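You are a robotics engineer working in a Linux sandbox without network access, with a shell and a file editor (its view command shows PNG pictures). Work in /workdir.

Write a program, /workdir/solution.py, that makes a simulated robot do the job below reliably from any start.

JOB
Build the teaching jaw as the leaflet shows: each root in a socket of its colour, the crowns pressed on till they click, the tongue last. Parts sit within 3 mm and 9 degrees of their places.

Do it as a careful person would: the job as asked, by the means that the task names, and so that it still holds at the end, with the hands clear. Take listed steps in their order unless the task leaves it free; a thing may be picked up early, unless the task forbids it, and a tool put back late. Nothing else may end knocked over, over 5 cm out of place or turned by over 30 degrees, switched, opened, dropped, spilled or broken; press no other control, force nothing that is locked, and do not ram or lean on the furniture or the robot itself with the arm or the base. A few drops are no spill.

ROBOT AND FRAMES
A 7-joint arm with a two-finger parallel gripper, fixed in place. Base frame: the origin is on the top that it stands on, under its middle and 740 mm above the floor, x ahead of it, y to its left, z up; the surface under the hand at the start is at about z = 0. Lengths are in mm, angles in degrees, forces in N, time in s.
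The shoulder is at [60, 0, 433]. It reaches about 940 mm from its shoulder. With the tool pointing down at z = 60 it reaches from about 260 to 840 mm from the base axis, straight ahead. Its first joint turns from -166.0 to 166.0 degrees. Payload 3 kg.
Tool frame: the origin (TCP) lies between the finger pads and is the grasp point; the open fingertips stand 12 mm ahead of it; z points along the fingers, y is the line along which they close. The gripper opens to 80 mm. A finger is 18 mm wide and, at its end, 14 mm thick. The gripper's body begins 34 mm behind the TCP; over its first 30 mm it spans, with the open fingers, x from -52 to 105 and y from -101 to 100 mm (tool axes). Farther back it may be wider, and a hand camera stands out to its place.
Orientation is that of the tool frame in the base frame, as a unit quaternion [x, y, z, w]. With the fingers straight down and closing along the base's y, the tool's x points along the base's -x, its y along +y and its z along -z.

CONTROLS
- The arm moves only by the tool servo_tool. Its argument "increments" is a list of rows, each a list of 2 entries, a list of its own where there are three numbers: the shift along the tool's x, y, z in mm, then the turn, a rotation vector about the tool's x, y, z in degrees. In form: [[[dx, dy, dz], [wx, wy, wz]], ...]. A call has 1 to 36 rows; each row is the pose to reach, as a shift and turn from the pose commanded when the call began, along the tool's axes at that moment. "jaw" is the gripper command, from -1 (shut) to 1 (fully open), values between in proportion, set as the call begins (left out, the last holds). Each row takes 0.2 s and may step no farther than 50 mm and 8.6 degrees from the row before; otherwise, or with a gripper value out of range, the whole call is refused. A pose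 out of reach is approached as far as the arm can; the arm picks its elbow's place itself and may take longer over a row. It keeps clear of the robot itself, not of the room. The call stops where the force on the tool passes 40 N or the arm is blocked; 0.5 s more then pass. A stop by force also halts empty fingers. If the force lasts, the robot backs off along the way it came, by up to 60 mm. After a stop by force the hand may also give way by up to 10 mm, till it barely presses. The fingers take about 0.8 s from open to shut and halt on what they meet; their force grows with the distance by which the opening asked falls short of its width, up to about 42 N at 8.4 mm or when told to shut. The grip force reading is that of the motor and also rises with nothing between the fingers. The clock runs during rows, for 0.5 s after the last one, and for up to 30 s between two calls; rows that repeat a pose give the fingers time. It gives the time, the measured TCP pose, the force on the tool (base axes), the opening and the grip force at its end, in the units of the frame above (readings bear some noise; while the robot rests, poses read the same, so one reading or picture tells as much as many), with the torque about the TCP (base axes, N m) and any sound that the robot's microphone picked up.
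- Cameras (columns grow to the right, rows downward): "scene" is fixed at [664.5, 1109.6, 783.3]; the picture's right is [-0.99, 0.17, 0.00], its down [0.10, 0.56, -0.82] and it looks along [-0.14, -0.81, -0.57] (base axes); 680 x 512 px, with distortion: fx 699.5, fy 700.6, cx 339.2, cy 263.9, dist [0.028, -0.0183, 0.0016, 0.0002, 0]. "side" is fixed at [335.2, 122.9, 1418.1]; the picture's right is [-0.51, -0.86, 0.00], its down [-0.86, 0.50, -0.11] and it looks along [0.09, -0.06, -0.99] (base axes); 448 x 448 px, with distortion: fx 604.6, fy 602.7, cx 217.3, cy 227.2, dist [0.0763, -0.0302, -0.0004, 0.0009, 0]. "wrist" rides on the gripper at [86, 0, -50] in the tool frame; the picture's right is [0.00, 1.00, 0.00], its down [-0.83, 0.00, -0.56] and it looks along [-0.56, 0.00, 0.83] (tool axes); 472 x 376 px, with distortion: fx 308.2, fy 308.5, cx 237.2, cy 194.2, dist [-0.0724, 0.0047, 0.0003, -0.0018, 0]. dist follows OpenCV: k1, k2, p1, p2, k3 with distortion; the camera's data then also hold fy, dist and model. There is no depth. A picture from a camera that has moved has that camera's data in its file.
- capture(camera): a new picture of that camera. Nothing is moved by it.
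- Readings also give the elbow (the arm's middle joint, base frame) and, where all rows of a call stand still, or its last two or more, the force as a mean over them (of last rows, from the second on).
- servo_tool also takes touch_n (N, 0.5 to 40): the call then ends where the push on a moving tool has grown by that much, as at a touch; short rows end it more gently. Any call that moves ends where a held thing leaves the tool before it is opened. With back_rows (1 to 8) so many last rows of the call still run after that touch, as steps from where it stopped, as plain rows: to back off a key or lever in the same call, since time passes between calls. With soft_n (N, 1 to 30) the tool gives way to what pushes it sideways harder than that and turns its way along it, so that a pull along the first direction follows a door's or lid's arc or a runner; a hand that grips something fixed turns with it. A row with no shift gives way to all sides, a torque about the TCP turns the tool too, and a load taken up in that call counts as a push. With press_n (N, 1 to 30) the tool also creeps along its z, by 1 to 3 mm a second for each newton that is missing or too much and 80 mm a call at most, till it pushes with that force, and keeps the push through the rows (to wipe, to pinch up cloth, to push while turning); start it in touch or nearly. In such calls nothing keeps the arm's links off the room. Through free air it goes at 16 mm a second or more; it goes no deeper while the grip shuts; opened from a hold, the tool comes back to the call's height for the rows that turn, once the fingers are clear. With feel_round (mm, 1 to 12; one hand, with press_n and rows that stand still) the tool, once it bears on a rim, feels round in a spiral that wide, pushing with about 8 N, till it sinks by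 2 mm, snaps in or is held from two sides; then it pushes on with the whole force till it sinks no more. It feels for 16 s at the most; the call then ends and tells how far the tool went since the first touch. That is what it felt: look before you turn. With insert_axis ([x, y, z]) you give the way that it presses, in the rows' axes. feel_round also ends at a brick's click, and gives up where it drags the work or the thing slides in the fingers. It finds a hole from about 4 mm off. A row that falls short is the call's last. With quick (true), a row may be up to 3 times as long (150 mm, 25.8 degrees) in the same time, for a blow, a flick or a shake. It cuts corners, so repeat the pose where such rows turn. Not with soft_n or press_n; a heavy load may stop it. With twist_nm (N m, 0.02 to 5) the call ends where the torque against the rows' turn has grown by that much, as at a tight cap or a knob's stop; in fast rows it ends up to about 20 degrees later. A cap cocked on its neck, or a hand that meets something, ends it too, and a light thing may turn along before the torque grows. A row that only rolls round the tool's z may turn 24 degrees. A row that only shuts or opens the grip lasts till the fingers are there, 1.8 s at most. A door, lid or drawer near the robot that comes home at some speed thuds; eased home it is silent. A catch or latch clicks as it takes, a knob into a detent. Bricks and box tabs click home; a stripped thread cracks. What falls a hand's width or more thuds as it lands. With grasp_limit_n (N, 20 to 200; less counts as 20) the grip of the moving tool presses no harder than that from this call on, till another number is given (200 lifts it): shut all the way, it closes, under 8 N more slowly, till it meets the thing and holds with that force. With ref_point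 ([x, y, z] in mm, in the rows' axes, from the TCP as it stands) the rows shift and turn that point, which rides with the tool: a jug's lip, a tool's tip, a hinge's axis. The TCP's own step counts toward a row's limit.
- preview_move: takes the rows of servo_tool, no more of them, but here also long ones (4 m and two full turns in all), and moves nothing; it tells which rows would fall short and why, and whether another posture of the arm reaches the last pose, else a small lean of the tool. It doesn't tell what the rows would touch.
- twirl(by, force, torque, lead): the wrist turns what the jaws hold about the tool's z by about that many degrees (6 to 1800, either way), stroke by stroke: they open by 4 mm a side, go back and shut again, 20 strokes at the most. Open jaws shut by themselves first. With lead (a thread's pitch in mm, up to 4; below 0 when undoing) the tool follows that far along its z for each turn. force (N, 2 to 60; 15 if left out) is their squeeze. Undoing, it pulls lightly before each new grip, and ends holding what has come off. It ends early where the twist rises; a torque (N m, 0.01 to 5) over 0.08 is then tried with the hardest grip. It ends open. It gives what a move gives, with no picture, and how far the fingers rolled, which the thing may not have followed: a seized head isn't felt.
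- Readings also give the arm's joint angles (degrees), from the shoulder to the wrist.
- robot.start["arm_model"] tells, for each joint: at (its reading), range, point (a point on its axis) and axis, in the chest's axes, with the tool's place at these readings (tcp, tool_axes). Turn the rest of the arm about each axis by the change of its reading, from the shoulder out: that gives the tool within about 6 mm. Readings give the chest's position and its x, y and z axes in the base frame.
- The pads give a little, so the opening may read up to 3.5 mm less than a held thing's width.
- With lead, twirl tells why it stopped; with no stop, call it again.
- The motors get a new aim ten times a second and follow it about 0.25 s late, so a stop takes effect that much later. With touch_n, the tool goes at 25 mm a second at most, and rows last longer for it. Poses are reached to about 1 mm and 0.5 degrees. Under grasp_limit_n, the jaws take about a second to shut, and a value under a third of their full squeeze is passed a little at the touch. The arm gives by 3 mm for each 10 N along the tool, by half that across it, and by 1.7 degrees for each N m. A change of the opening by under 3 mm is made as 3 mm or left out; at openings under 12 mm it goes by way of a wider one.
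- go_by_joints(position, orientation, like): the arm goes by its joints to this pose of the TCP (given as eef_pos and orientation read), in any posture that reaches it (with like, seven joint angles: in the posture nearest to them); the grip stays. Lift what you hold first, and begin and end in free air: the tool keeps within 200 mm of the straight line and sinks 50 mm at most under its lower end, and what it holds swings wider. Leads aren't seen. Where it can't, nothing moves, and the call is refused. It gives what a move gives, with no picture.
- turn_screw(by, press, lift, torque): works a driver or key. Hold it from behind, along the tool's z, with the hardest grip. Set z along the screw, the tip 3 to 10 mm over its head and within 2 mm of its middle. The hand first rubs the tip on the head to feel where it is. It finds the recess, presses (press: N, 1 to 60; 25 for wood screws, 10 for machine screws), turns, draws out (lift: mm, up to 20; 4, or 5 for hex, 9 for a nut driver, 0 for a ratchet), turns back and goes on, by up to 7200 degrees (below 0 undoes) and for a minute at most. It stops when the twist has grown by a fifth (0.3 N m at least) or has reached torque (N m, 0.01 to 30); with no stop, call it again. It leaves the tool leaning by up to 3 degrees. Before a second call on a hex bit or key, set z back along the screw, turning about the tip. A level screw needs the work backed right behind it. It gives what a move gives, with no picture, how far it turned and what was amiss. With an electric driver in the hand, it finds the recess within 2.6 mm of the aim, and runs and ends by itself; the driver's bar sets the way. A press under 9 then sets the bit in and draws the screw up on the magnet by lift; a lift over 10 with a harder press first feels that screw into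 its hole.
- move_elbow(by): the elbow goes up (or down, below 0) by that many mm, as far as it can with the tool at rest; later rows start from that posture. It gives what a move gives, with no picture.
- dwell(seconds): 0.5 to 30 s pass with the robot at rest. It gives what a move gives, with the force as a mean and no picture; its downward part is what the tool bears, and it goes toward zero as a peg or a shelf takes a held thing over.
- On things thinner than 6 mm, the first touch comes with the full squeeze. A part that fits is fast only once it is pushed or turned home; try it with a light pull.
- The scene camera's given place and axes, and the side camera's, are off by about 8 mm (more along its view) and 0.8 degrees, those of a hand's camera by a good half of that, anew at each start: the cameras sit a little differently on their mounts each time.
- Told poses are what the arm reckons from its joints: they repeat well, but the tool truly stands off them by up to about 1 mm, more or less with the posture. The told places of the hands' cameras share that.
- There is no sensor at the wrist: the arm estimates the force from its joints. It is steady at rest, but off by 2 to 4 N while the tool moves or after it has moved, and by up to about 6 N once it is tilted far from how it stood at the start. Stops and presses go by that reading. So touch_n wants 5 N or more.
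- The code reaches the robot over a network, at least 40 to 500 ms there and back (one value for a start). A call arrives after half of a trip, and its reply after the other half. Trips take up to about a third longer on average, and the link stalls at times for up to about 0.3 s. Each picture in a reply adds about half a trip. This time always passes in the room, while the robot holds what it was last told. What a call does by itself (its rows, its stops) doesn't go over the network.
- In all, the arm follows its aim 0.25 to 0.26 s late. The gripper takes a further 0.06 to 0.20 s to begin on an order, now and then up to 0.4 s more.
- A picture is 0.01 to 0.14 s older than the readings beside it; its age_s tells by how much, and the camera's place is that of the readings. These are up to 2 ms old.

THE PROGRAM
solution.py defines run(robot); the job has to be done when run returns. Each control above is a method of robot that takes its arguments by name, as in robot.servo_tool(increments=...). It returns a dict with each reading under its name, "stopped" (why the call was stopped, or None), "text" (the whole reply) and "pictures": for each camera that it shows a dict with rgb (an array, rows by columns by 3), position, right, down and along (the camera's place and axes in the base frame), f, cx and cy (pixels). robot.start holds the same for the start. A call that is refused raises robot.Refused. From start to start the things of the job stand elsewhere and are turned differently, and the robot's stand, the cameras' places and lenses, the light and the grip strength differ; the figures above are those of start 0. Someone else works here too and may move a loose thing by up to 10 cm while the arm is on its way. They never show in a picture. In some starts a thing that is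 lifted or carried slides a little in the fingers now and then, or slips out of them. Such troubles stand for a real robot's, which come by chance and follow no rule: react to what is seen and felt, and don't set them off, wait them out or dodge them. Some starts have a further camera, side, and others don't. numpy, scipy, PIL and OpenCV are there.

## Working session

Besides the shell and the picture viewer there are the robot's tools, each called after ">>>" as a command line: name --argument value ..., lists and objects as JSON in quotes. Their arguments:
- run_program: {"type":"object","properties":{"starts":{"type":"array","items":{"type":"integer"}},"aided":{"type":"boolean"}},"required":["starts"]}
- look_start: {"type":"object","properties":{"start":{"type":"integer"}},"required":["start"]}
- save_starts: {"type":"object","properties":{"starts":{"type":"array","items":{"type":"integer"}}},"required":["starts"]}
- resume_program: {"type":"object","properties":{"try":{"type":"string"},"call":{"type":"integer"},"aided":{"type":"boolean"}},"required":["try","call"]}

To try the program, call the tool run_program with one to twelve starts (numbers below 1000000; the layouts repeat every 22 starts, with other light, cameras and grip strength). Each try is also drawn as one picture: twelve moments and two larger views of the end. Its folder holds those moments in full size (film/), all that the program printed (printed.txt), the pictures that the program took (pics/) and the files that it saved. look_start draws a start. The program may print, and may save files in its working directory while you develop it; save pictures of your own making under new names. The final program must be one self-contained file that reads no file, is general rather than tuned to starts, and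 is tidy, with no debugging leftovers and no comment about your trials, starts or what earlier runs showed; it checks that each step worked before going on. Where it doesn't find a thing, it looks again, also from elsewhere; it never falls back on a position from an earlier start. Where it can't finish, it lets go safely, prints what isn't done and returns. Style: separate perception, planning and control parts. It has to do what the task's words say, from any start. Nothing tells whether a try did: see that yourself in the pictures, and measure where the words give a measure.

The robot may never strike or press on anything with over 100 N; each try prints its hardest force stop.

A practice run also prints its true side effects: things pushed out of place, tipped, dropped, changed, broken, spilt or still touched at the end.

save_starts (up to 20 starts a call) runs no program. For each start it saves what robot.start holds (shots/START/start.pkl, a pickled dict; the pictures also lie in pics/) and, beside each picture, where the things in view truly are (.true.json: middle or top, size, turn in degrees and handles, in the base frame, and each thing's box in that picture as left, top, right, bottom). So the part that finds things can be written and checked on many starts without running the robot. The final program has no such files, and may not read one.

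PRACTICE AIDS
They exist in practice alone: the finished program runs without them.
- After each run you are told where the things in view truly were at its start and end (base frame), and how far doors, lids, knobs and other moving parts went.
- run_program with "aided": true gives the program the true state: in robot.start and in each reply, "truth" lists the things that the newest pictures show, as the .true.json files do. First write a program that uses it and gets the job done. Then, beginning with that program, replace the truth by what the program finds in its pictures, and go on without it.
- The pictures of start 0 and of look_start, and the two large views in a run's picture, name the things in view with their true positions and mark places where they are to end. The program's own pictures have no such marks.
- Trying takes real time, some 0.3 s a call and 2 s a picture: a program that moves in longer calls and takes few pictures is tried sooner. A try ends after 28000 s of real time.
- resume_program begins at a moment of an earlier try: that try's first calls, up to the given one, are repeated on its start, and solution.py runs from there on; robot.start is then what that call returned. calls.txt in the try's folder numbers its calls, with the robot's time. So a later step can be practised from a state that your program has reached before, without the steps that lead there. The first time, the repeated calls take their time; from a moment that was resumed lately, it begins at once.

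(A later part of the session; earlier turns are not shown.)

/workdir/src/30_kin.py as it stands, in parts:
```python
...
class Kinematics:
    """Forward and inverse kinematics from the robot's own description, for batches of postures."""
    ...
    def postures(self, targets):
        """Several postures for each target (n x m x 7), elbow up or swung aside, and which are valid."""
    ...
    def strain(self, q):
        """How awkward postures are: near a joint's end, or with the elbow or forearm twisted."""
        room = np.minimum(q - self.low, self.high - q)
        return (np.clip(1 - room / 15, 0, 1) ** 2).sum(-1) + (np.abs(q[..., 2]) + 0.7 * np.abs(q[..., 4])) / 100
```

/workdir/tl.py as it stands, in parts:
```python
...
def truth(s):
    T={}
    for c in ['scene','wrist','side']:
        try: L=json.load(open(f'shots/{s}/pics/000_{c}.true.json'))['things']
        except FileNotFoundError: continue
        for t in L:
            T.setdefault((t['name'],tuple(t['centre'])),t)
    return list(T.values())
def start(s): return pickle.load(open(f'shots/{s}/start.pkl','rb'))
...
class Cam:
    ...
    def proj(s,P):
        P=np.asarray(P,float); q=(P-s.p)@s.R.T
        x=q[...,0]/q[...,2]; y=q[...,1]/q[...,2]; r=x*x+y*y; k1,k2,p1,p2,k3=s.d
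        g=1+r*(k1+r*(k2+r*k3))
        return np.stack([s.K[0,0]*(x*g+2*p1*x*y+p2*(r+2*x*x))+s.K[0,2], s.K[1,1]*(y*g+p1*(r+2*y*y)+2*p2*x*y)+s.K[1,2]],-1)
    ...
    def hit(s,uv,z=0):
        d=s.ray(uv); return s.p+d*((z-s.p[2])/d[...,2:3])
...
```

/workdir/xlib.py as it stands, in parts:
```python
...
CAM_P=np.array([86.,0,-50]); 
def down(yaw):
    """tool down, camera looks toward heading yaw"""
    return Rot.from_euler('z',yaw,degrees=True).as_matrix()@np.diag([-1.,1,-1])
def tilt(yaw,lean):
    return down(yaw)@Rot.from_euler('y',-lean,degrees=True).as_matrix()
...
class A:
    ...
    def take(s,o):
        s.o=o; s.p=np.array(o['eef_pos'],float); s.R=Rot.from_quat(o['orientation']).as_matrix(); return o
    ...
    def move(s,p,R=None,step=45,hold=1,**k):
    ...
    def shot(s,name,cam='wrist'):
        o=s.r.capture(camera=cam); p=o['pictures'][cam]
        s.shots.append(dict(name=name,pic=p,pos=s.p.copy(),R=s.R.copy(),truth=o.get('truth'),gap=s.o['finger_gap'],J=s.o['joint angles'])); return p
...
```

```bash
cd /workdir; python3 -c "
import cv2,numpy as np
ims=[cv2.imread(f'shots/{s}/pics/000_scene.png') for s in (16,12,3,9)]
ims=[cv2.resize(i,(680,512)) for i in ims]
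cv2.imwrite('v/a.png',np.vstack([np.hstack(ims[:2]),np.hstack(ims[2:])]))
"; python3 -c "
from tl import *
for t in truth(16): print(t['name'],t['centre'],t['yaw'],t.get('tilt'))
s=start(16); print({k:v for k,v in s.items() if k not in('pictures','text')})
"
```

```text
teaching jaw [289.0, 290.0, 22.0] -90.0 0
model incisor [418.0, 131.0, 25.0] -18.0 0
model incisor [233.0, 139.0, 25.0] -99.0 0
model canine [95.0, 434.0, 27.0] -63.0 0
model premolar [478.0, 676.0, 25.0] -144.0 0
model premolar [474.0, 61.0, 25.0] -32.0 0
model molar stump [415.0, 561.0, 20.0] -94.0 0
model molar [363.0, 53.0, 28.0] 0.0 0
model wisdom tooth [272.0, 656.0, 23.0] -39.0 0
model incisor [62.0, 292.0, 25.0] -120.0 0
model incisor [141.0, 273.0, 25.0] -87.0 0
model canine [363.0, 107.0, 31.0] -90.0 0
model premolar [245.0, 515.0, 29.0] -2.0 0
model premolar stump [426.0, 34.0, 20.0] -57.0 0
model molar [411.0, 489.0, 24.0] 9.0 0
model implant [140.0, 686.0, 20.0] 134.0 0
{'stopped': None, 'clock': 0.0, 'eef_pos': [243.3, 376.9, 299.7], 'orientation': [0.0, 1.0, -0.001, -0.001], 'ft_force': [0.0, 0.0, 0.0], 'ft_torque': [0.0, 0.0, 0.0], 'finger_gap': 79.9, 'grasp_force': 0.0, 'joint angles': [63.1, -9.4, 1.0, 151.3, 0.3, 38.1, 63.8], 'elbow': [71.9, 27.0, 758.2], 'chest position': [0.1, -0.1, 433.1], 'chest axes': [[1.0, -0.0002, 0.0], [0.0002, 1.0, 0.0], [0.0, 0.0, 1.0]], 'arm_model': {'at': [63.07, -9.4, 1.01, 151.34, 0.32, 38.13, 63.82], 'range': [[-164.0, 164.0], [-99.0, 99.0], [-164.0, 164.0], [6.0, 174.0], [-164.0, 164.0], [-33.0, 179.0], [-209.0, 119.0]], 'point': [[60.0, 0.0, 0.0], [60.0, 0.0, 0.0], [36.6, -46.0, 311.8], [72.2, 27.2, 325.3], [204.8, 298.2, 73.7], [204.8, 298.2, 73.7], [243.5, 377.1, -33.4]], 'axis': [[0.0, 0.0, 1.0], [-0.8916, 0.4529, 0.0], [-0.074, -0.1456, 0.9866], [-0.8993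, 0.4373, -0.0029], [0.2716, 0.5534, -0.7874], [-0.8974, 0.4412, 0.0005], [-0.0011, -0.001, -1.0]], 'slides': [False, False, False, False, False, False, False], 'tcp': [243.4, 377.0, -133.4], 'tool_axes': [[-1.0, 0.0001, 0.0011], [0.0001, 1.0, -0.001], [-0.0011, -0.001, -1.0]]}}
```

View /workdir/v/a.png

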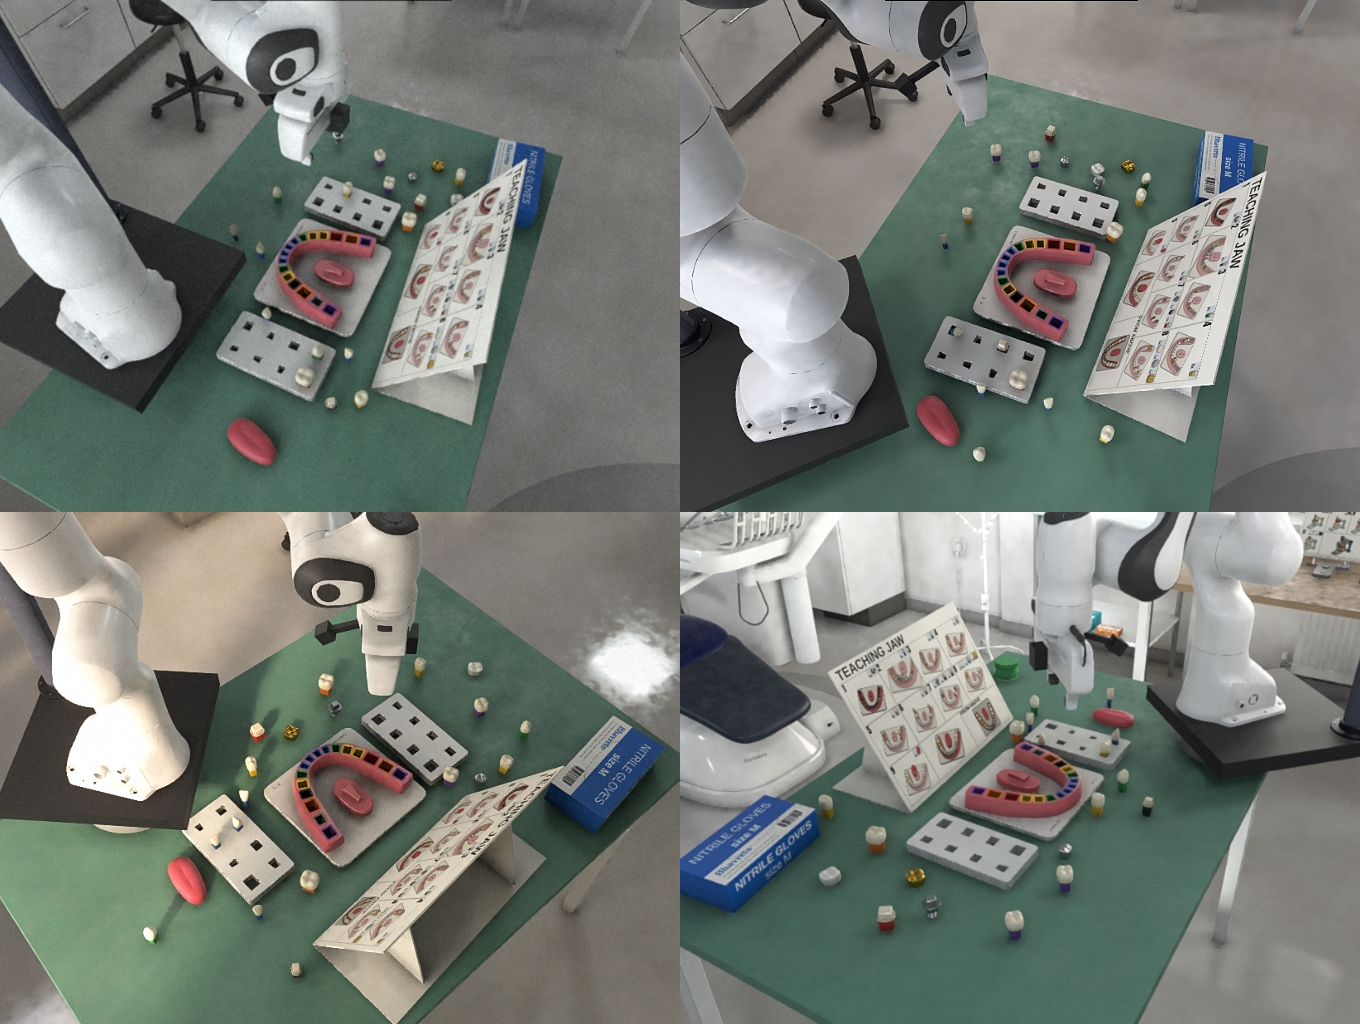

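```bash
cd /workdir; python3 -c "
from tl import *
s=start(16); c=Cam(s['pictures']['scene']); print(c.p, s['pictures']['scene']['along'])
print(c.hit([252,441],14), c.hit([231,424],14), c.hit([274,460],14))
"; cat exp.py | head -30
```

```text
[ 550.9 -206.   887.3] [-0.2171  0.4994 -0.8387]
[331.84996221 -85.87904007  14.        ] [283.13474376 -75.33615855  14.        ] [381.84398569 -98.14600536  14.        ]
JP=np.array([425.77,57.65]); JY=-134.56
SK=[(-92.4,54.6,-80.2),(-86.2,23.2,-77.7),(-78,-9.7,-73.2),(-68.8,-36.5,-66.8),(-58.5,-57.3,-59),(-44.8,-75.05,-43.6),(-27.8,-86.3,-24.1),(-9.5,-91.25,-7.55)]
SK+=[(-x,y,-t) for x,y,t in SK[::-1]]
def sock(i):
    x,y,t=SK[i]; return JP+Rot.from_euler('z',JY,degrees=True).apply([x,y,0])[:2],JY+t
def show(a,tag):
    o=a.o; print(tag,o['eef_pos'],'F',o['ft_force'],'T',o['ft_torque'],'gap',o['finger_gap'],o['grasp_force'],o['stopped'],{k:v for k,v in o.items() if k not in ('stopped','text','clock','eef_pos','orientation','ft_force','ft_torque','finger_gap','grasp_force','joint angles','elbow',"joints allow a turn about the tool's z of",'chest position','chest axes','truth','pictures')},'t',o['clock'])
def exact(a,p,R,**k):
    a.move(p,R,hold=2,**k); e=[np.round(a.p-p,1).tolist()]
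    for i in range(3):
        if np.linalg.norm(a.p-p)<.3: break
        a.move(p,R,hold=1); e.append(np.round(a.p-p,1).tolist())
    print('  exact',e,round(np.degrees(Rot.from_matrix(a.R.T@R).magnitude()),2))
def grip(a,w,**k): a.take(a.r.servo_tool(increments=[[[0,0,0],[0,0,0]]]*4,jaw=w/40-1,**k)); show(a,'grip')
def tr(a,name,xy):
    L=[t for t in a.o['truth'] if t['name']=='model '+name]
    if L: print('  truth',min(L,key=lambda t:np.hypot(*(np.array(t['centre'][:2])-xy))))
def pick(a,xy,h,z,w,name):
    a.move([*a.p[:2],140]); a.move([*xy,140],down(h),jaw=(w+16)/40-1); exact(a,[*xy,z],down(h)); a.shot(name+'_pre')
    grip(a,0); a.shot(name+'_grip'); a.move([*xy,120],hold=2); show(a,'lift'); a.shot(name+'_hand')
def put(a,xy,h,z,w,name,drop=24,touch=8):
    a.move([*xy,130],down(h)); exact(a,[*xy,z+drop+4],down(h)); a.shot(name+'_over')
    a.move([*xy,z-4],down(h),step=4,touch_n=touch); show(a,'in (want %.1f)'%z); a.shot(name+'_in')
    if touch>8:
        a.take(a.r.servo_tool(increments=[[[0,0,0],[0,0,0]]]*8,press_n=28)); show(a,'press')
    grip(a,w+8); a.move([*a.p[:2],110],step=15,hold=2); a.shot(name+'_done'); tr(a,name,xy); print('  want',np.round(xy,1),h)
```

```bash
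cd /workdir; cp src/00_head.py solution.py; cat src/30_kin.py xlib.py >> solution.py; cat >> solution.py <<'EOF'

def show(a,tag):
    o=a.o; print(tag,o['eef_pos'],'F',o['ft_force'],'gap',o['finger_gap'],o['grasp_force'],o['stopped'],o['joint angles'],{k:v for k,v in o.items() if k not in ('stopped','text','clock','eef_pos','orientation','ft_force','ft_torque','finger_gap','grasp_force','joint angles','elbow',"joints allow a turn about the tool's z of",'chest position','chest axes','truth','pictures')},'t',o['clock'])
def grip(a,w,**k): a.take(a.r.servo_tool(increments=[[[0,0,0],[0,0,0]]]*4,jaw=w/40-1,**k)); show(a,'grip')
def go(a,p,R):
    T=np.eye(4); T[:3,:3]=R; T[:3,3]=p
    q,ok=a.K.postures([T]); q=q[0][ok[0]]
    if not len(q): print('no ik',p); return False
    q=q[np.argmin(a.K.strain(q))]
    try: a.take(a.r.go_by_joints(position=list(map(float,p)),orientation=Rot.from_matrix(R).as_quat().tolist(),like=q.tolist()))
    except a.r.Refused as e: print('refused',e); return False
    print('go want',np.round(p,1),q.round(1),'aerr',round(np.degrees(Rot.from_matrix(a.R.T@R).magnitude()),2)); show(a,'   got'); return True
def look(a,target,yaw,pitch,dist,name):
    R=tilt(yaw,pitch-34.18); al=R@np.array([-0.5618,0,0.8273]); p=np.array(target)-al*dist-R@CAM_P
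    if go(a,p,R): a.shot(name)
def main(a):
    a.K=Kinematics(a.r.start); a.quiet=True
    for h in (0,60,120,180,-60): look(a,(280,290,42),h,25,260,'jaw')
    print(a.o['text'])
    for h in (0,90,180,-60): look(a,(306,290,42),h,34,190,'peg')
    for h in (90,-75): look(a,(306,290,42),h,55,200,'peg')
    look(a,(306,290,42),0,5,190,'peg')
    go(a,(332,-86,220),down(0))
    for h in (-103,-13,77,167,32,122): look(a,(332,-86,14),h,34,190,'tongue')
    for h in (-13,167): look(a,(332,-86,14),h,5,190,'tongue')
    for h in (-103,-13,77): look(a,(332,-86,14),h,62,200,'tongue')
    go(a,(332,-86,120),down(-13)); a.shot('hand','scene')
    a.move([332,-86,14],down(-13),step=15,hold=2); a.shot('pre'); grip(a,0,grasp_limit_n=25); a.shot('grip'); a.move([332,-86,200],hold=2); a.shot('held'); show(a,'held')
    go(a,(420,-50,450),down(-13)); a.shot('hand','scene')
    go(a,(450,-80,600),tilt(-50,130)); a.shot('under','scene')
    go(a,(480,-110,680),tilt(-50,150)); a.shot('under','scene')
    go(a,(400,-20,500),tilt(20,90)); a.shot('hand','scene')
    go(a,(400,-20,450),down(70)); a.shot('hand','scene')
    go(a,(400,-20,450),down(160)); a.shot('hand','scene')
    go(a,(306,290,200),down(0)); a.shot('over')
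EOF
```

```text
(no output)
```

>>> run_program --starts '[16]' --aided true

```text
start 16: the program ran to its end; ended at 135 s after 63 calls; force stops 0; side effects: wj tongue is still touched; picture: runs/009_start16/film.png
truly, at the start (base frame, mm): teaching jaw middle [289.0, 290.0, 22.0], turned -90.0 degrees; model incisor middle [418.0, 131.0, 25.0], turned -18.0 degrees; model incisor middle [233.0, 139.0, 25.0], turned -99.0 degrees; model canine middle [95.0, 434.0, 27.0], turned -63.0 degrees; model premolar middle [478.0, 676.0, 25.0], turned -144.0 degrees; model premolar middle [474.0, 61.0, 25.0], turned -32.0 degrees; model molar stump middle [415.0, 561.0, 20.0], turned -94.0 degrees; model molar middle [363.0, 53.0, 28.0], turned 0.0 degrees; model wisdom tooth middle [272.0, 656.0, 23.0], turned -39.0 degrees; model incisor middle [62.0, 292.0, 25.0], turned -120.0 degrees; model incisor middle [141.0, 273.0, 25.0], turned -87.0 degrees; model canine middle [363.0, 107.0, 31.0], turned -90.0 degrees; model premolar middle [245.0, 515.0, 29.0], turned -2.0 degrees; model premolar stump middle [426.0, 34.0, 20.0], turned -57.0 degrees; model molar middle [411.0, 489.0, 24.0], turned 9.0 degrees; model implant middle [140.0, 686.0, 20.0], turned 134.0 degrees
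truly, at the end (base frame, mm): teaching jaw middle [289.0, 290.0, 22.0], turned -90.0 degrees; model incisor middle [418.0, 131.0, 25.0], turned -18.0 degrees; model incisor middle [233.0, 139.0, 25.0], turned -99.0 degrees; model canine middle [95.0, 434.0, 27.0], turned -63.0 degrees; model premolar middle [478.0, 676.0, 25.0], turned -144.0 degrees; model premolar middle [474.0, 61.0, 25.0], turned -32.0 degrees; model molar stump middle [415.0, 561.0, 20.0], turned -94.0 degrees; model molar middle [363.0, 53.0, 28.0], turned 0.0 degrees; model wisdom tooth middle [272.0, 656.0, 23.0], turned -39.0 degrees; model incisor middle [62.0, 292.0, 25.0], turned -120.0 degrees; model incisor middle [141.0, 273.0, 25.0], turned -87.0 degrees; model canine middle [363.0, 107.0, 31.0], turned -90.0 degrees; model premolar middle [245.0, 515.0, 29.0], turned -2.0 degrees; model premolar stump middle [426.0, 34.0, 20.0], turned -57.0 degrees; model molar middle [411.0, 489.0, 24.0], turned 9.0 degrees; model implant middle [140.0, 686.0, 20.0], turned 134.0 degrees
2
go want [314.7 -96.8 121.3] [-28.7  15.5  19.5 171.   43.9  -7.6 -85.5] aerr 0.1
   got [314.2, -96.9, 121.3] F [0.2, 0.8, -0.3] gap 79.9 0.1 None [-29.2, 15.5, 20.2, 170.9, 44.8, -7.7, -86.2] {} t 77.5
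go want [ 342.8 -103.3  121.3] [ -19.5   14.9   -0.5  169.7   -0.2   -4.7 -141.8] aerr 0.4
   got [343.1, -103.8, 120.8] F [-0.7, 1.4, -1.7] gap 79.9 0.1 None [-20.3, 14.9, 0.4, 169.6, 0.8, -4.5, -143.0] {} t 80.8
go want [365.3 -93.7 117.7] [-15.   20.1  -1.3 148.5  -1.8  40.6  -1.7] aerr 0.35
   got [365.7, -93.3, 117.8] F [1.2, -0.4, -1.5] gap 79.9 0.1 None [-14.5, 20.2, -1.7, 148.3, -1.7, 40.7, -1.3] {} t 86.2
no ik [298.72539037 -78.31795106 117.69701062]
go want [349.4 -10.8 103.8] [  50.5   24.7  -41.2  161.8  -41.7   14.2 -204.9] aerr 0.33
   got [349.1, -11.1, 103.8] F [-0.2, 0.5, -0.2] gap 79.9 0.1 None [46.3, 23.5, -38.6, 161.3, -46.8, 15.3, -201.2] {} t 92.9
no ik [256.78066617 -68.63424846 103.81282588]
go want [ 314.6 -161.2  103.8] [ -44.4   19.5    7.   156.3   55.8   27.9 -169.5] aerr 0.22
   got [315.0, -161.1, 104.2] F [-1.3, 0.1, 0.4] gap 79.9 0.1 None [-44.3, 19.4, 6.9, 156.4, 56.2, 27.8, -169.7] {} t 97.5
go want [332 -86 120] [-13.7  15.1 -10.6 171.  -25.1  -6.5  14. ] aerr 0.26
   got [332.1, -85.8, 120.4] F [0.4, -0.2, -1.0] gap 79.9 0.0 None [-14.2, 14.8, -8.5, 171.4, -19.3, -6.2, 9.8] {} t 103.9
grip [332.2, -86.3, 13.3] F [0.5, 1.1, 0.9] gap 47.9 22.8 None [-9.0, 44.6, -11.4, 159.5, -19.8, -24.9, 13.9] {'mean force': [0.27, 0.83, -0.23]} t 111.3
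held [331.5, -85.6, 155.2] F [-0.4, -1.0, -0.7] gap 47.9 22.8 None [-41.5, 4.1, 16.7, 173.9, -22.6, 2.4, 10.9] {'out of reach, approached as far as the arm can': 'row 4 (row 4: joint 4 at its end (1 is at the shoulder); short by 8.0 mm and 0.0 degrees)'} t 114.0
refused it found no way there; nothing moved
no ik (450, -80, 600)
refused it found no way there; nothing moved
no ik (400, -20, 500)
go want [400 -20 450] [ -3.3 -38.7   0.  151.7   0.   67.  -73.4] aerr 0.26
   got [399.8, -19.8, 450.1] F [0.3, 0.7, -0.8] gap 47.9 22.7 None [-2.1, -38.9, -1.1, 151.9, -0.7, 66.8, -72.6] {} t 122.5
go want [400 -20 450] [  -3.3  -38.7    0.   151.7    0.    67.  -163.4] aerr 0.38
   got [399.9, -19.5, 449.8] F [0.7, 0.1, -1.2] gap 47.9 22.7 None [-1.0, -38.6, -2.1, 151.7, -1.3, 67.1, -161.9] {} t 126.6
go want [306 290 200] [ 49.7   2.1   0.  159.7  -0.   18.2  49.7] aerr 0.16
   got [305.8, 290.3, 200.1] F [0.0, 0.2, -0.6] gap 47.9 23.1 None [40.9, 2.0, 8.7, 159.8, -0.8, 18.1, 50.3] {} t 133.6
```

```bash
cd /workdir; cut -c1-250 runs/009_start16/printed.txt | head -60; python3 -c "
import pickle,cv2,numpy as np
S=pickle.load(open('runs/009_start16/shots.pkl','rb'))
print([s['name'] for s in S])
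W=[s['pic']['rgb'][:,:,::-1] for s in S if s['name'] in('tongue','pre','held','over')]
W+= [W[0]*0]*(12-len(W))
cv2.imwrite('v/a.png',np.vstack([np.hstack(W[i:i+4]) for i in (0,4,8)]))
W=[s['pic']['rgb'][:,:,::-1] for s in S if s['name'] in('hand','under')]
W=[cv2.resize(w,(680,512)) for w in W]
print(len(W)); W+= [W[0]*0]*(9-len(W))
cv2.imwrite('v/b.png',np.vstack([np.hstack([W[0],W[5]]),np.hstack([W[6],W[1]])]))
"
```

```text
go want [247.  290.  214.6] [ 50.3  -4.4   6.2 162.3  17.3  28.3  40.7] aerr 0.26
   got [246.6, 289.4, 214.3] F [-0.1, 1.4, -0.9] gap 79.9 0.0 None [49.7, -4.4, 6.9, 162.4, 17.7, 28.1, 40.2] {} t 1.6
go want [263.5 261.5 214.6] [ 53.6  -5.3  -1.3 162.6  -2.5  31.8  -5.4] aerr 0.04
   got [263.3, 261.7, 214.2] F [-0.4, 1.5, -0.3] gap 79.9 0.0 None [48.0, -5.3, 4.7, 162.7, -1.4, 31.6, -6.1] {} t 4.8
go want [296.5 261.5 214.6] [ 48.1  -3.8   0.4 162.1 -20.1  26.  -53. ] aerr 0.18
   got [296.9, 261.2, 214.2] F [-1.2, 2.0, 0.5] gap 79.9 0.0 None [46.2, -3.7, 2.3, 162.2, -19.9, 25.7, -53.4] {} t 7.8
go want [313.  290.  214.6] [  49.3   -0.7   -2.7  161.4  -27.6   14.5 -106.9] aerr 0.35
   got [312.7, 290.1, 214.9] F [-0.8, 1.7, 2.1] gap 79.9 0.2 None [46.1, -0.8, 0.7, 161.4, -27.2, 14.8, -107.4] {} t 11.1
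go want [263.5 318.5 214.6] [ 46.3  -1.5  13.  161.4  28.7  17.5  92. ] aerr 0.23
   got [263.4, 318.3, 214.5] F [0.6, 0.1, -1.1] gap 79.9 0.0 None [46.0, -1.5, 13.2, 161.5, 28.9, 17.5, 91.9] {} t 17.8
clock: 17.8
eef_pos: [263.4, 318.3, 214.5]
orientation: [0.5, 0.862, 0.04, -0.069]
ft_force: [0.6, 0.1, -1.1]
ft_torque: [0.02, -0.03, 0.25]
finger_gap: 79.9
grasp_force: 0.0
joint angles: [46.0, -1.5, 13.2, 161.5, 28.9, 17.5, 91.9]
elbow: [97.1, 65.1, 751.1]
chest position: [0.1, -0.1, 433.1]
chest axes: [[1.0, 0.0, 0.0], [0.0, 1.0, 0.0], [0.0, 0.0, 1.0]]
go want [285.6 290.  149.3] [ 51.8  11.8   0.4 160.3   0.4   8.   51.7] aerr 0.26
   got [285.9, 290.3, 149.2] F [0.3, 1.6, -0.5] gap 79.9 0.0 None [50.9, 11.8, 1.0, 160.2, -0.7, 8.3, 52.4] {} t 20.8
go want [306.  269.6 149.3] [ 48.   11.6  -0.4 160.7  -0.4   7.8 -42. ] aerr 0.14
   got [306.0, 269.0, 148.7] F [-0.8, 0.6, -0.2] gap 79.9 0.0 None [44.9, 11.7, 1.9, 160.7, -3.8, 7.9, -39.5] {} t 24.9
go want [326.4 290.  149.3] [  47.8   14.    -0.3  155.8   -0.3   10.  -132.2] aerr 0.24
   got [326.4, 289.5, 149.0] F [-0.1, -0.1, 0.1] gap 79.9 0.0 None [46.6, 14.0, 0.6, 155.9, -0.7, 10.0, -132.3] {} t 29.1
go want [295.8 307.7 149.3] [ 66.9  14.  -10.7 156.5  15.8  10.1 100.9] aerr 0.15
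   got [296.0, 307.6, 149.4] F [-1.2, 1.3, -0.3] gap 79.9 0.1 None [67.3, 13.9, -11.1, 156.6, 16.0, 9.9, 100.8] {} t 36.6
go want [306.  224.3 140.6] [  18.6   14.7   27.6  155.3  112.4    8.5 -157. ] aerr 0.09
   got [306.1, 224.5, 140.7] F [-0.2, -0.4, -0.1] gap 79.9 0.0 None [20.1, 14.5, 26.2, 155.5, 111.7, 8.9, -156.2] {} t 44.8
go want [289.  353.4 140.6] [  68.3   21.2   -7.5  140.   -20.1   35.8 -206. ] aerr 0.26
   got [289.3, 353.8, 140.6] F [0.1, 0.4, 0.4] gap 79.9 0.0 None [64.1, 21.1, -3.6, 139.7, -22.2, 36.6, -204.7] {} t 49.9
go want [340.1 290.  145.7] [ 30.4  21.6   9.5 138.3  21.   45.3  21.8] aerr 0.11
   got [339.9, 290.4, 145.6] F [0.2, -0.8, -2.0] gap 79.9 0.0 None [30.9, 21.6, 9.0, 138.3, 21.3, 45.4, 21.6] {} t 57.2
refused it found no way there; nothing moved
go want [336.6 -66.1 121.3] [-18.2  14.8  12.3 171.   28.1  -6.3  68.7] aerr 0.4
   got [336.3, -66.5, 121.1] F [-0.4, 1.0, -0.7] gap 79.9 0.1 None [-17.9, 15.0, 12.5, 170.8, 30.2, -6.4, 67.4] {} t 61.1
go want [312.1 -81.4 121.3] [-30.1  16.1  25.3 171.   51.3  -8.7 -43.7] aerr 0.12
   got [312.4, -81.7, 121.3] F [-1.1, 0.3, 0.3] gap 79.9 0.0 None [-30.9, 16.1, 25.8, 171.0, 50.9, -8.8, -43.6] {} t 65.8
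go want [ 327.4 -105.9  121.3] [ -23.5   14.7    8.1  171.    21.8   -6.  -114.4] aerr 0.31
   got [327.6, -105.9, 121.1] F [-0.3, 1.1, -0.8] gap 79.9 0.0 None [-22.8, 14.4, 3.2, 171.7, 7.2, -6.3, -104.1] {} t 69.4
go want [351.9 -90.6 121.3] [ -17.3   15.     0.   169.     0.    -4.2 -184.3] aerr 0.21
   got [352.3, -90.8, 120.9] F [-0.6, 0.6, 0.2] gap 79.9 0.0 None [-17.9, 15.1, -1.2, 168.8, -6.4, -4.0, -179.9] {} t 73.2
go want [314.7 -96.8 121.3] [-28.7  15.5  19.5 171.   43.9  -7.6 -85.5] aerr 0.1
   got [314.2, -96.9, 121.3] F [0.2, 0.8, -0.3] gap 79.9 0.1 None [-29.2, 15.5, 20.2, 170.9, 44.8, -7.7, -86.2] {} t 77.5
go want [ 342.8 -103.3  121.3] [ -19.5   14.9   -0.5  169.7   -0.2   -4.7 -141.8] aerr 0.4
   got [343.1, -103.8, 120.8] F [-0.7, 1.4, -1.7] gap 79.9 0.1 None [-20.3, 14.9, 0.4, 169.6, 0.8, -4.5, -143.0] {} t 80.8
go want [365.3 -93.7 117.7] [-15.   20.1  -1.3 148.5  -1.8  40.6  -1.7] aerr 0.35
   got [365.7, -93.3, 117.8] F [1.2, -0.4, -1.5] gap 79.9 0.1 None [-14.5, 20.2, -1.7, 148.3, -1.7, 40.7, -1.3] {} t 86.2
no ik [298.72539037 -78.31795106 117.69701062]
go want [349.4 -10.8 103.8] [  50.5   24.7  -41.2  161.8  -41.7   14.2 -204.9] aerr 0.33
   got [349.1, -11.1, 103.8] F [-0.2, 0.5, -0.2] gap 79.9 0.1 None [46.3, 23.5, -38.6, 161.3, -46.8, 15.3, -201.2] {} t 92.9
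no ik [256.78066617 -68.63424846 103.81282588]
go want [ 314.6 -161.2  103.8] [ -44.4   19.5    7.   156.3   55.8   27.9 -169.5] aerr 0.22
   got [315.0, -161.1, 104.2] F [-1.3, 0.1, 0.4] gap 79.9 0.1 None [-44.3, 19.4, 6.9, 156.4, 56.2, 27.8, -169.7] {} t 97.5
go want [332 -86 120] [-13.7  15.1 -10.6 171.  -25.1  -6.5  14. ] aerr 0.26
   got [332.1, -85.8, 120.4] F [0.4, -0.2, -1.0] gap 79.9 0.0 None [-14.2, 14.8, -8.5, 171.4, -19.3, -6.2, 9.8] {} t 103.9
grip [332.2, -86.3, 13.3] F [0.5, 1.1, 0.9] gap 47.9 22.8 None [-9.0, 44.6, -11.4, 159.5, -19.8, -24.9, 13.9] {'mean force': [0.27, 0.83, -0.23]} t 111.3
held [331.5, -85.6, 155.2] F [-0.4, -1.0, -0.7] gap 47.9 22.8 None [-41.5, 4.1, 16.7, 173.9, -22.6, 2.4, 10.9] {'out of reach, approached as far as the arm can': 'row 4 (row 4: joint 4 at its end (1 is at the shoulder); short by 8.0 mm and 0.0 degree
['jaw', 'jaw', 'jaw', 'jaw', 'jaw', 'peg', 'peg', 'peg', 'peg', 'peg', 'peg', 'peg', 'tongue', 'tongue', 'tongue', 'tongue', 'tongue', 'tongue', 'tongue', 'tongue', 'tongue', 'hand', 'pre', 'grip', 'held', 'hand', 'under', 'under', 'hand', 'hand', 'hand', 'over']
7
```

View /workdir/v/a.png

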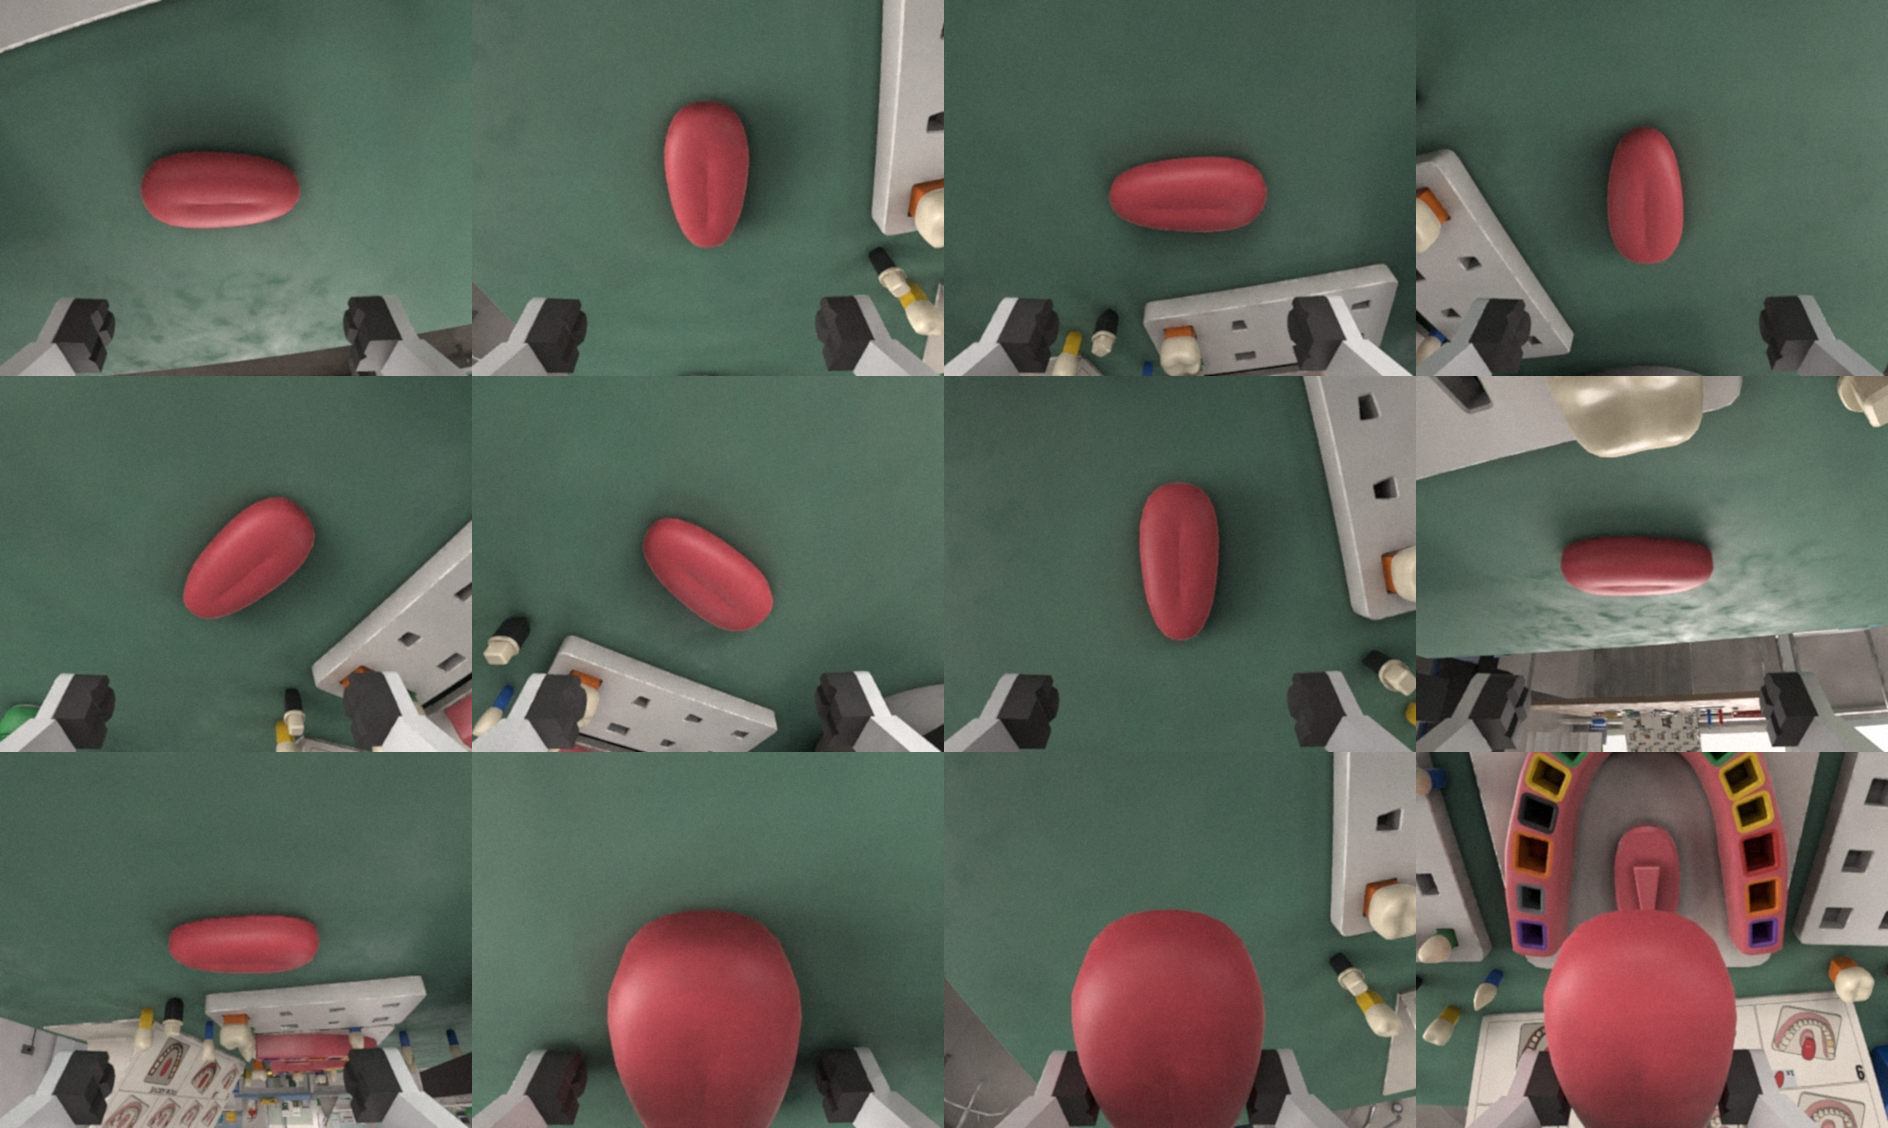

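View /workdir/v/b.png

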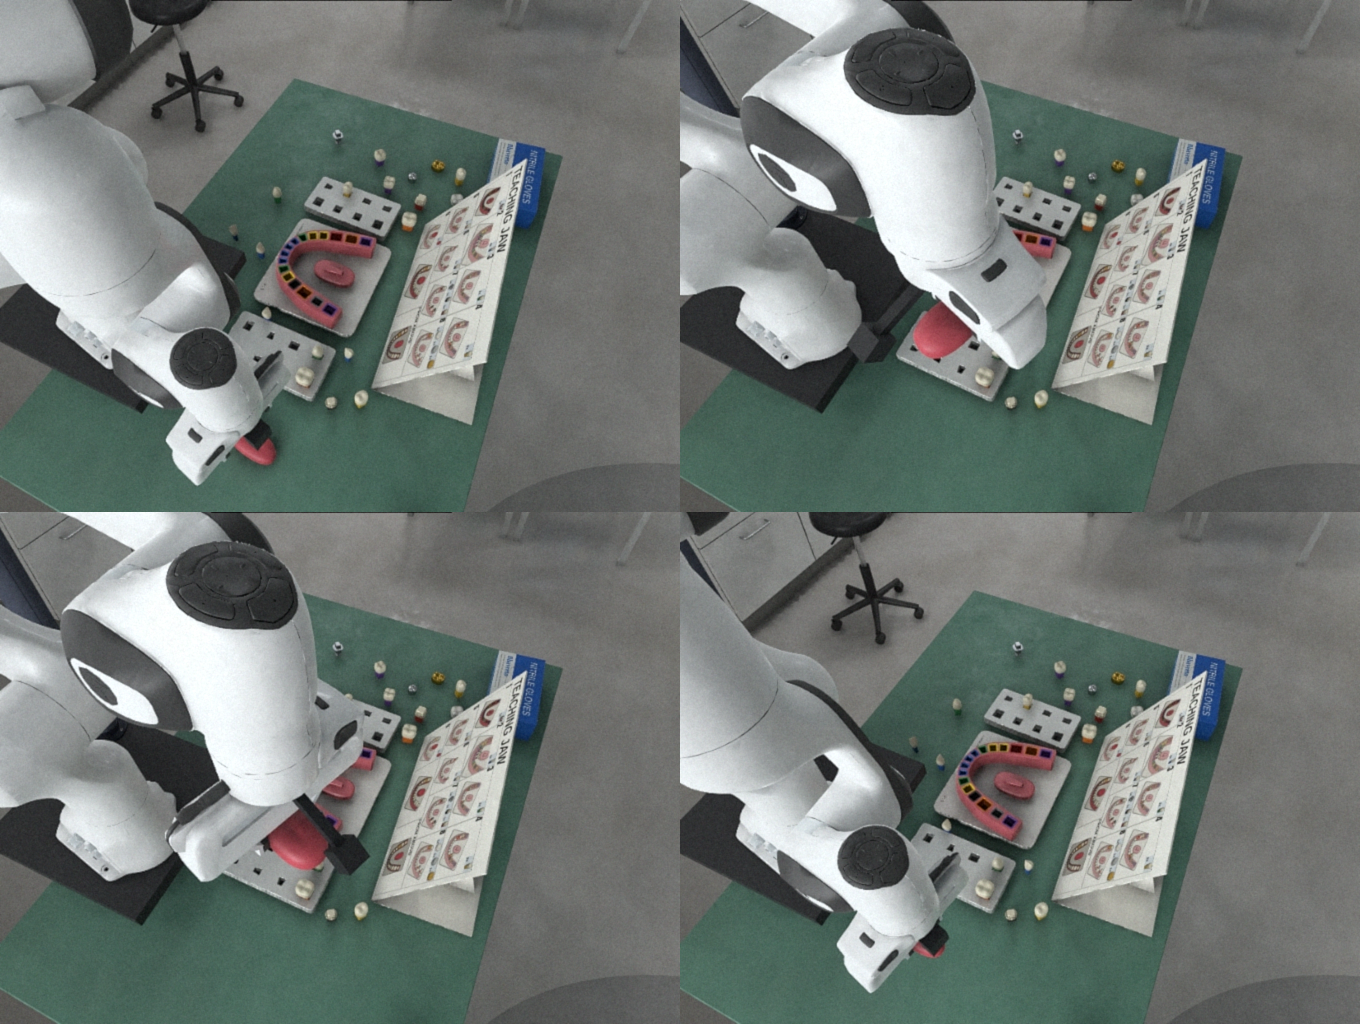

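```bash
cd /workdir
ls -la --time-style=full-iso runs/009_start16 | head; python3 -c "
from tl import *
P=[]
for s in range(22):
    T=truth(s); j=[t for t in T if t['name']=='teaching jaw'][0]; a=np.radians(j['yaw']); R=np.array([[np.cos(a),-np.sin(a)],[np.sin(a),np.cos(a)]])
    p=np.array([(np.array(t['centre'][:2])-j['centre'][:2])@R for t in T if t is not j]); P.append(p)
    print(s,j['centre'],j['yaw'],p.min(0).round(),p.max(0).round(),'base',((-np.array(j['centre'][:2])+[60,0])@R).round())
ims=[]
for s in range(22):
    c=Cam(start(s)['pictures']['scene']); im=c.rgb[:,:,::-1].copy()
    for z in (70,100):
        Q=np.array([(-200,-125,z),(145,-125,z),(145,215,z),(-200,215,z)],float); Q=np.vstack([np.linspace(Q[i],Q[(i+1)%4],40) for i in range(4)])
        for p in c.proj(Q): 
            if abs(p).max()<3000: cv2.circle(im,tuple(p.astype(int)),1,(0,255,255),-1)
    ims.append(cv2.resize(im,(400,300),interpolation=cv2.INTER_AREA))
ims+=[ims[0]*0]*3
cv2.imwrite('v/a.png',np.vstack([np.hstack(ims[i:i+5]) for i in range(0,25,5)]))
"
```

```text
total 21504
drwxr-xr-x 4 agent agent     4096 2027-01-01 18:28:57.395706395 +0000 .
drwxr-xr-x 9 agent agent     4096 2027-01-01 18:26:17.011698728 +0000 ..
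-rw-r--r-- 1 agent agent     1217 1970-01-01 00:00:00.000000000 +0000 calls.txt
drwxr-xr-x 2 agent agent     4096 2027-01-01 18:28:57.383706394 +0000 film
-rw-r--r-- 1 agent agent  1256976 1970-01-01 00:00:00.000000000 +0000 film.png
drwxr-xr-x 2 agent agent     4096 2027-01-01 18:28:34.586066334 +0000 pics
-rw-r--r-- 1 agent agent     6196 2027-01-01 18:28:33.352361486 +0000 printed.txt
-rw-r--r-- 1 agent agent 20719742 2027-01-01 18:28:34.607705306 +0000 shots.pkl
-rw-r--r-- 1 agent agent    11161 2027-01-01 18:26:17.015167428 +0000 solution.py
0 [424.0, 60.0, 22.0] -134.0 [-354. -229.] [331. 230.] base [ 296. -220.]
1 [423.0, 5.0, 22.0] -139.0 [-362. -222.] [379. 186.] base [ 277. -234.]
2 [445.0, 178.0, 22.0] -135.0 [-405. -202.] [320. 140.] base [ 398. -146.]
3 [423.0, 7.0, 22.0] -132.0 [-364. -227.] [445. 201.] base [ 248. -265.]
4 [428.0, -2.0, 22.0] -132.0 [-318. -223.] [333. 210.] base [ 245. -275.]
5 [483.0, 66.0, 22.0] -136.0 [-460. -276.] [332. 184.] base [ 350. -246.]
6 [494.0, 66.0, 22.0] -135.0 [-371. -235.] [409.  71.] base [ 354. -260.]
7 [480.0, 72.0, 22.0] -135.0 [-360. -222.] [309. 270.] base [ 348. -246.]
8 [418.0, 140.0, 22.0] -134.0 [-354. -250.] [319. 175.] base [ 349. -160.]
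9 [480.0, 72.0, 22.0] -135.0 [-427. -231.] [421. 292.] base [ 348. -246.]
10 [479.0, 70.0, 22.0] -136.0 [-449. -226.] [406. 196.] base [ 350. -241.]
11 [483.0, 82.0, 22.0] -133.0 [-377. -225.] [370. 208.] base [ 348. -253.]
12 [485.0, 60.0, 22.0] -135.0 [-417. -235.] [365. 206.] base [ 343. -258.]
13 [460.0, 253.0, 22.0] -132.0 [-362. -213.] [395. 207.] base [ 456. -128.]
14 [409.0, 142.0, 22.0] -135.0 [-443. -203.] [247. 153.] base [ 347. -146.]
15 [486.0, 60.0, 22.0] -136.0 [-453. -255.] [321. 181.] base [ 348. -253.]
16 [289.0, 290.0, 22.0] -90.0 [-396. -227.] [256. 189.] base [ 290. -229.]
17 [490.0, 76.0, 22.0] -139.0 [-425. -204.] [270. 218.] base [ 374. -225.]
18 [452.0, 184.0, 22.0] -131.0 [-330. -230.] [342. 185.] base [ 396. -175.]
19 [474.0, 122.0, 22.0] -135.0 [-337. -234.] [393. 261.] base [ 379. -206.]
20 [418.0, 153.0, 22.0] -133.0 [-434. -216.] [279. 186.] base [ 356. -157.]
21 [497.0, 149.0, 22.0] -137.0 [-390. -281.] [325. 167.] base [ 421. -189.]
```

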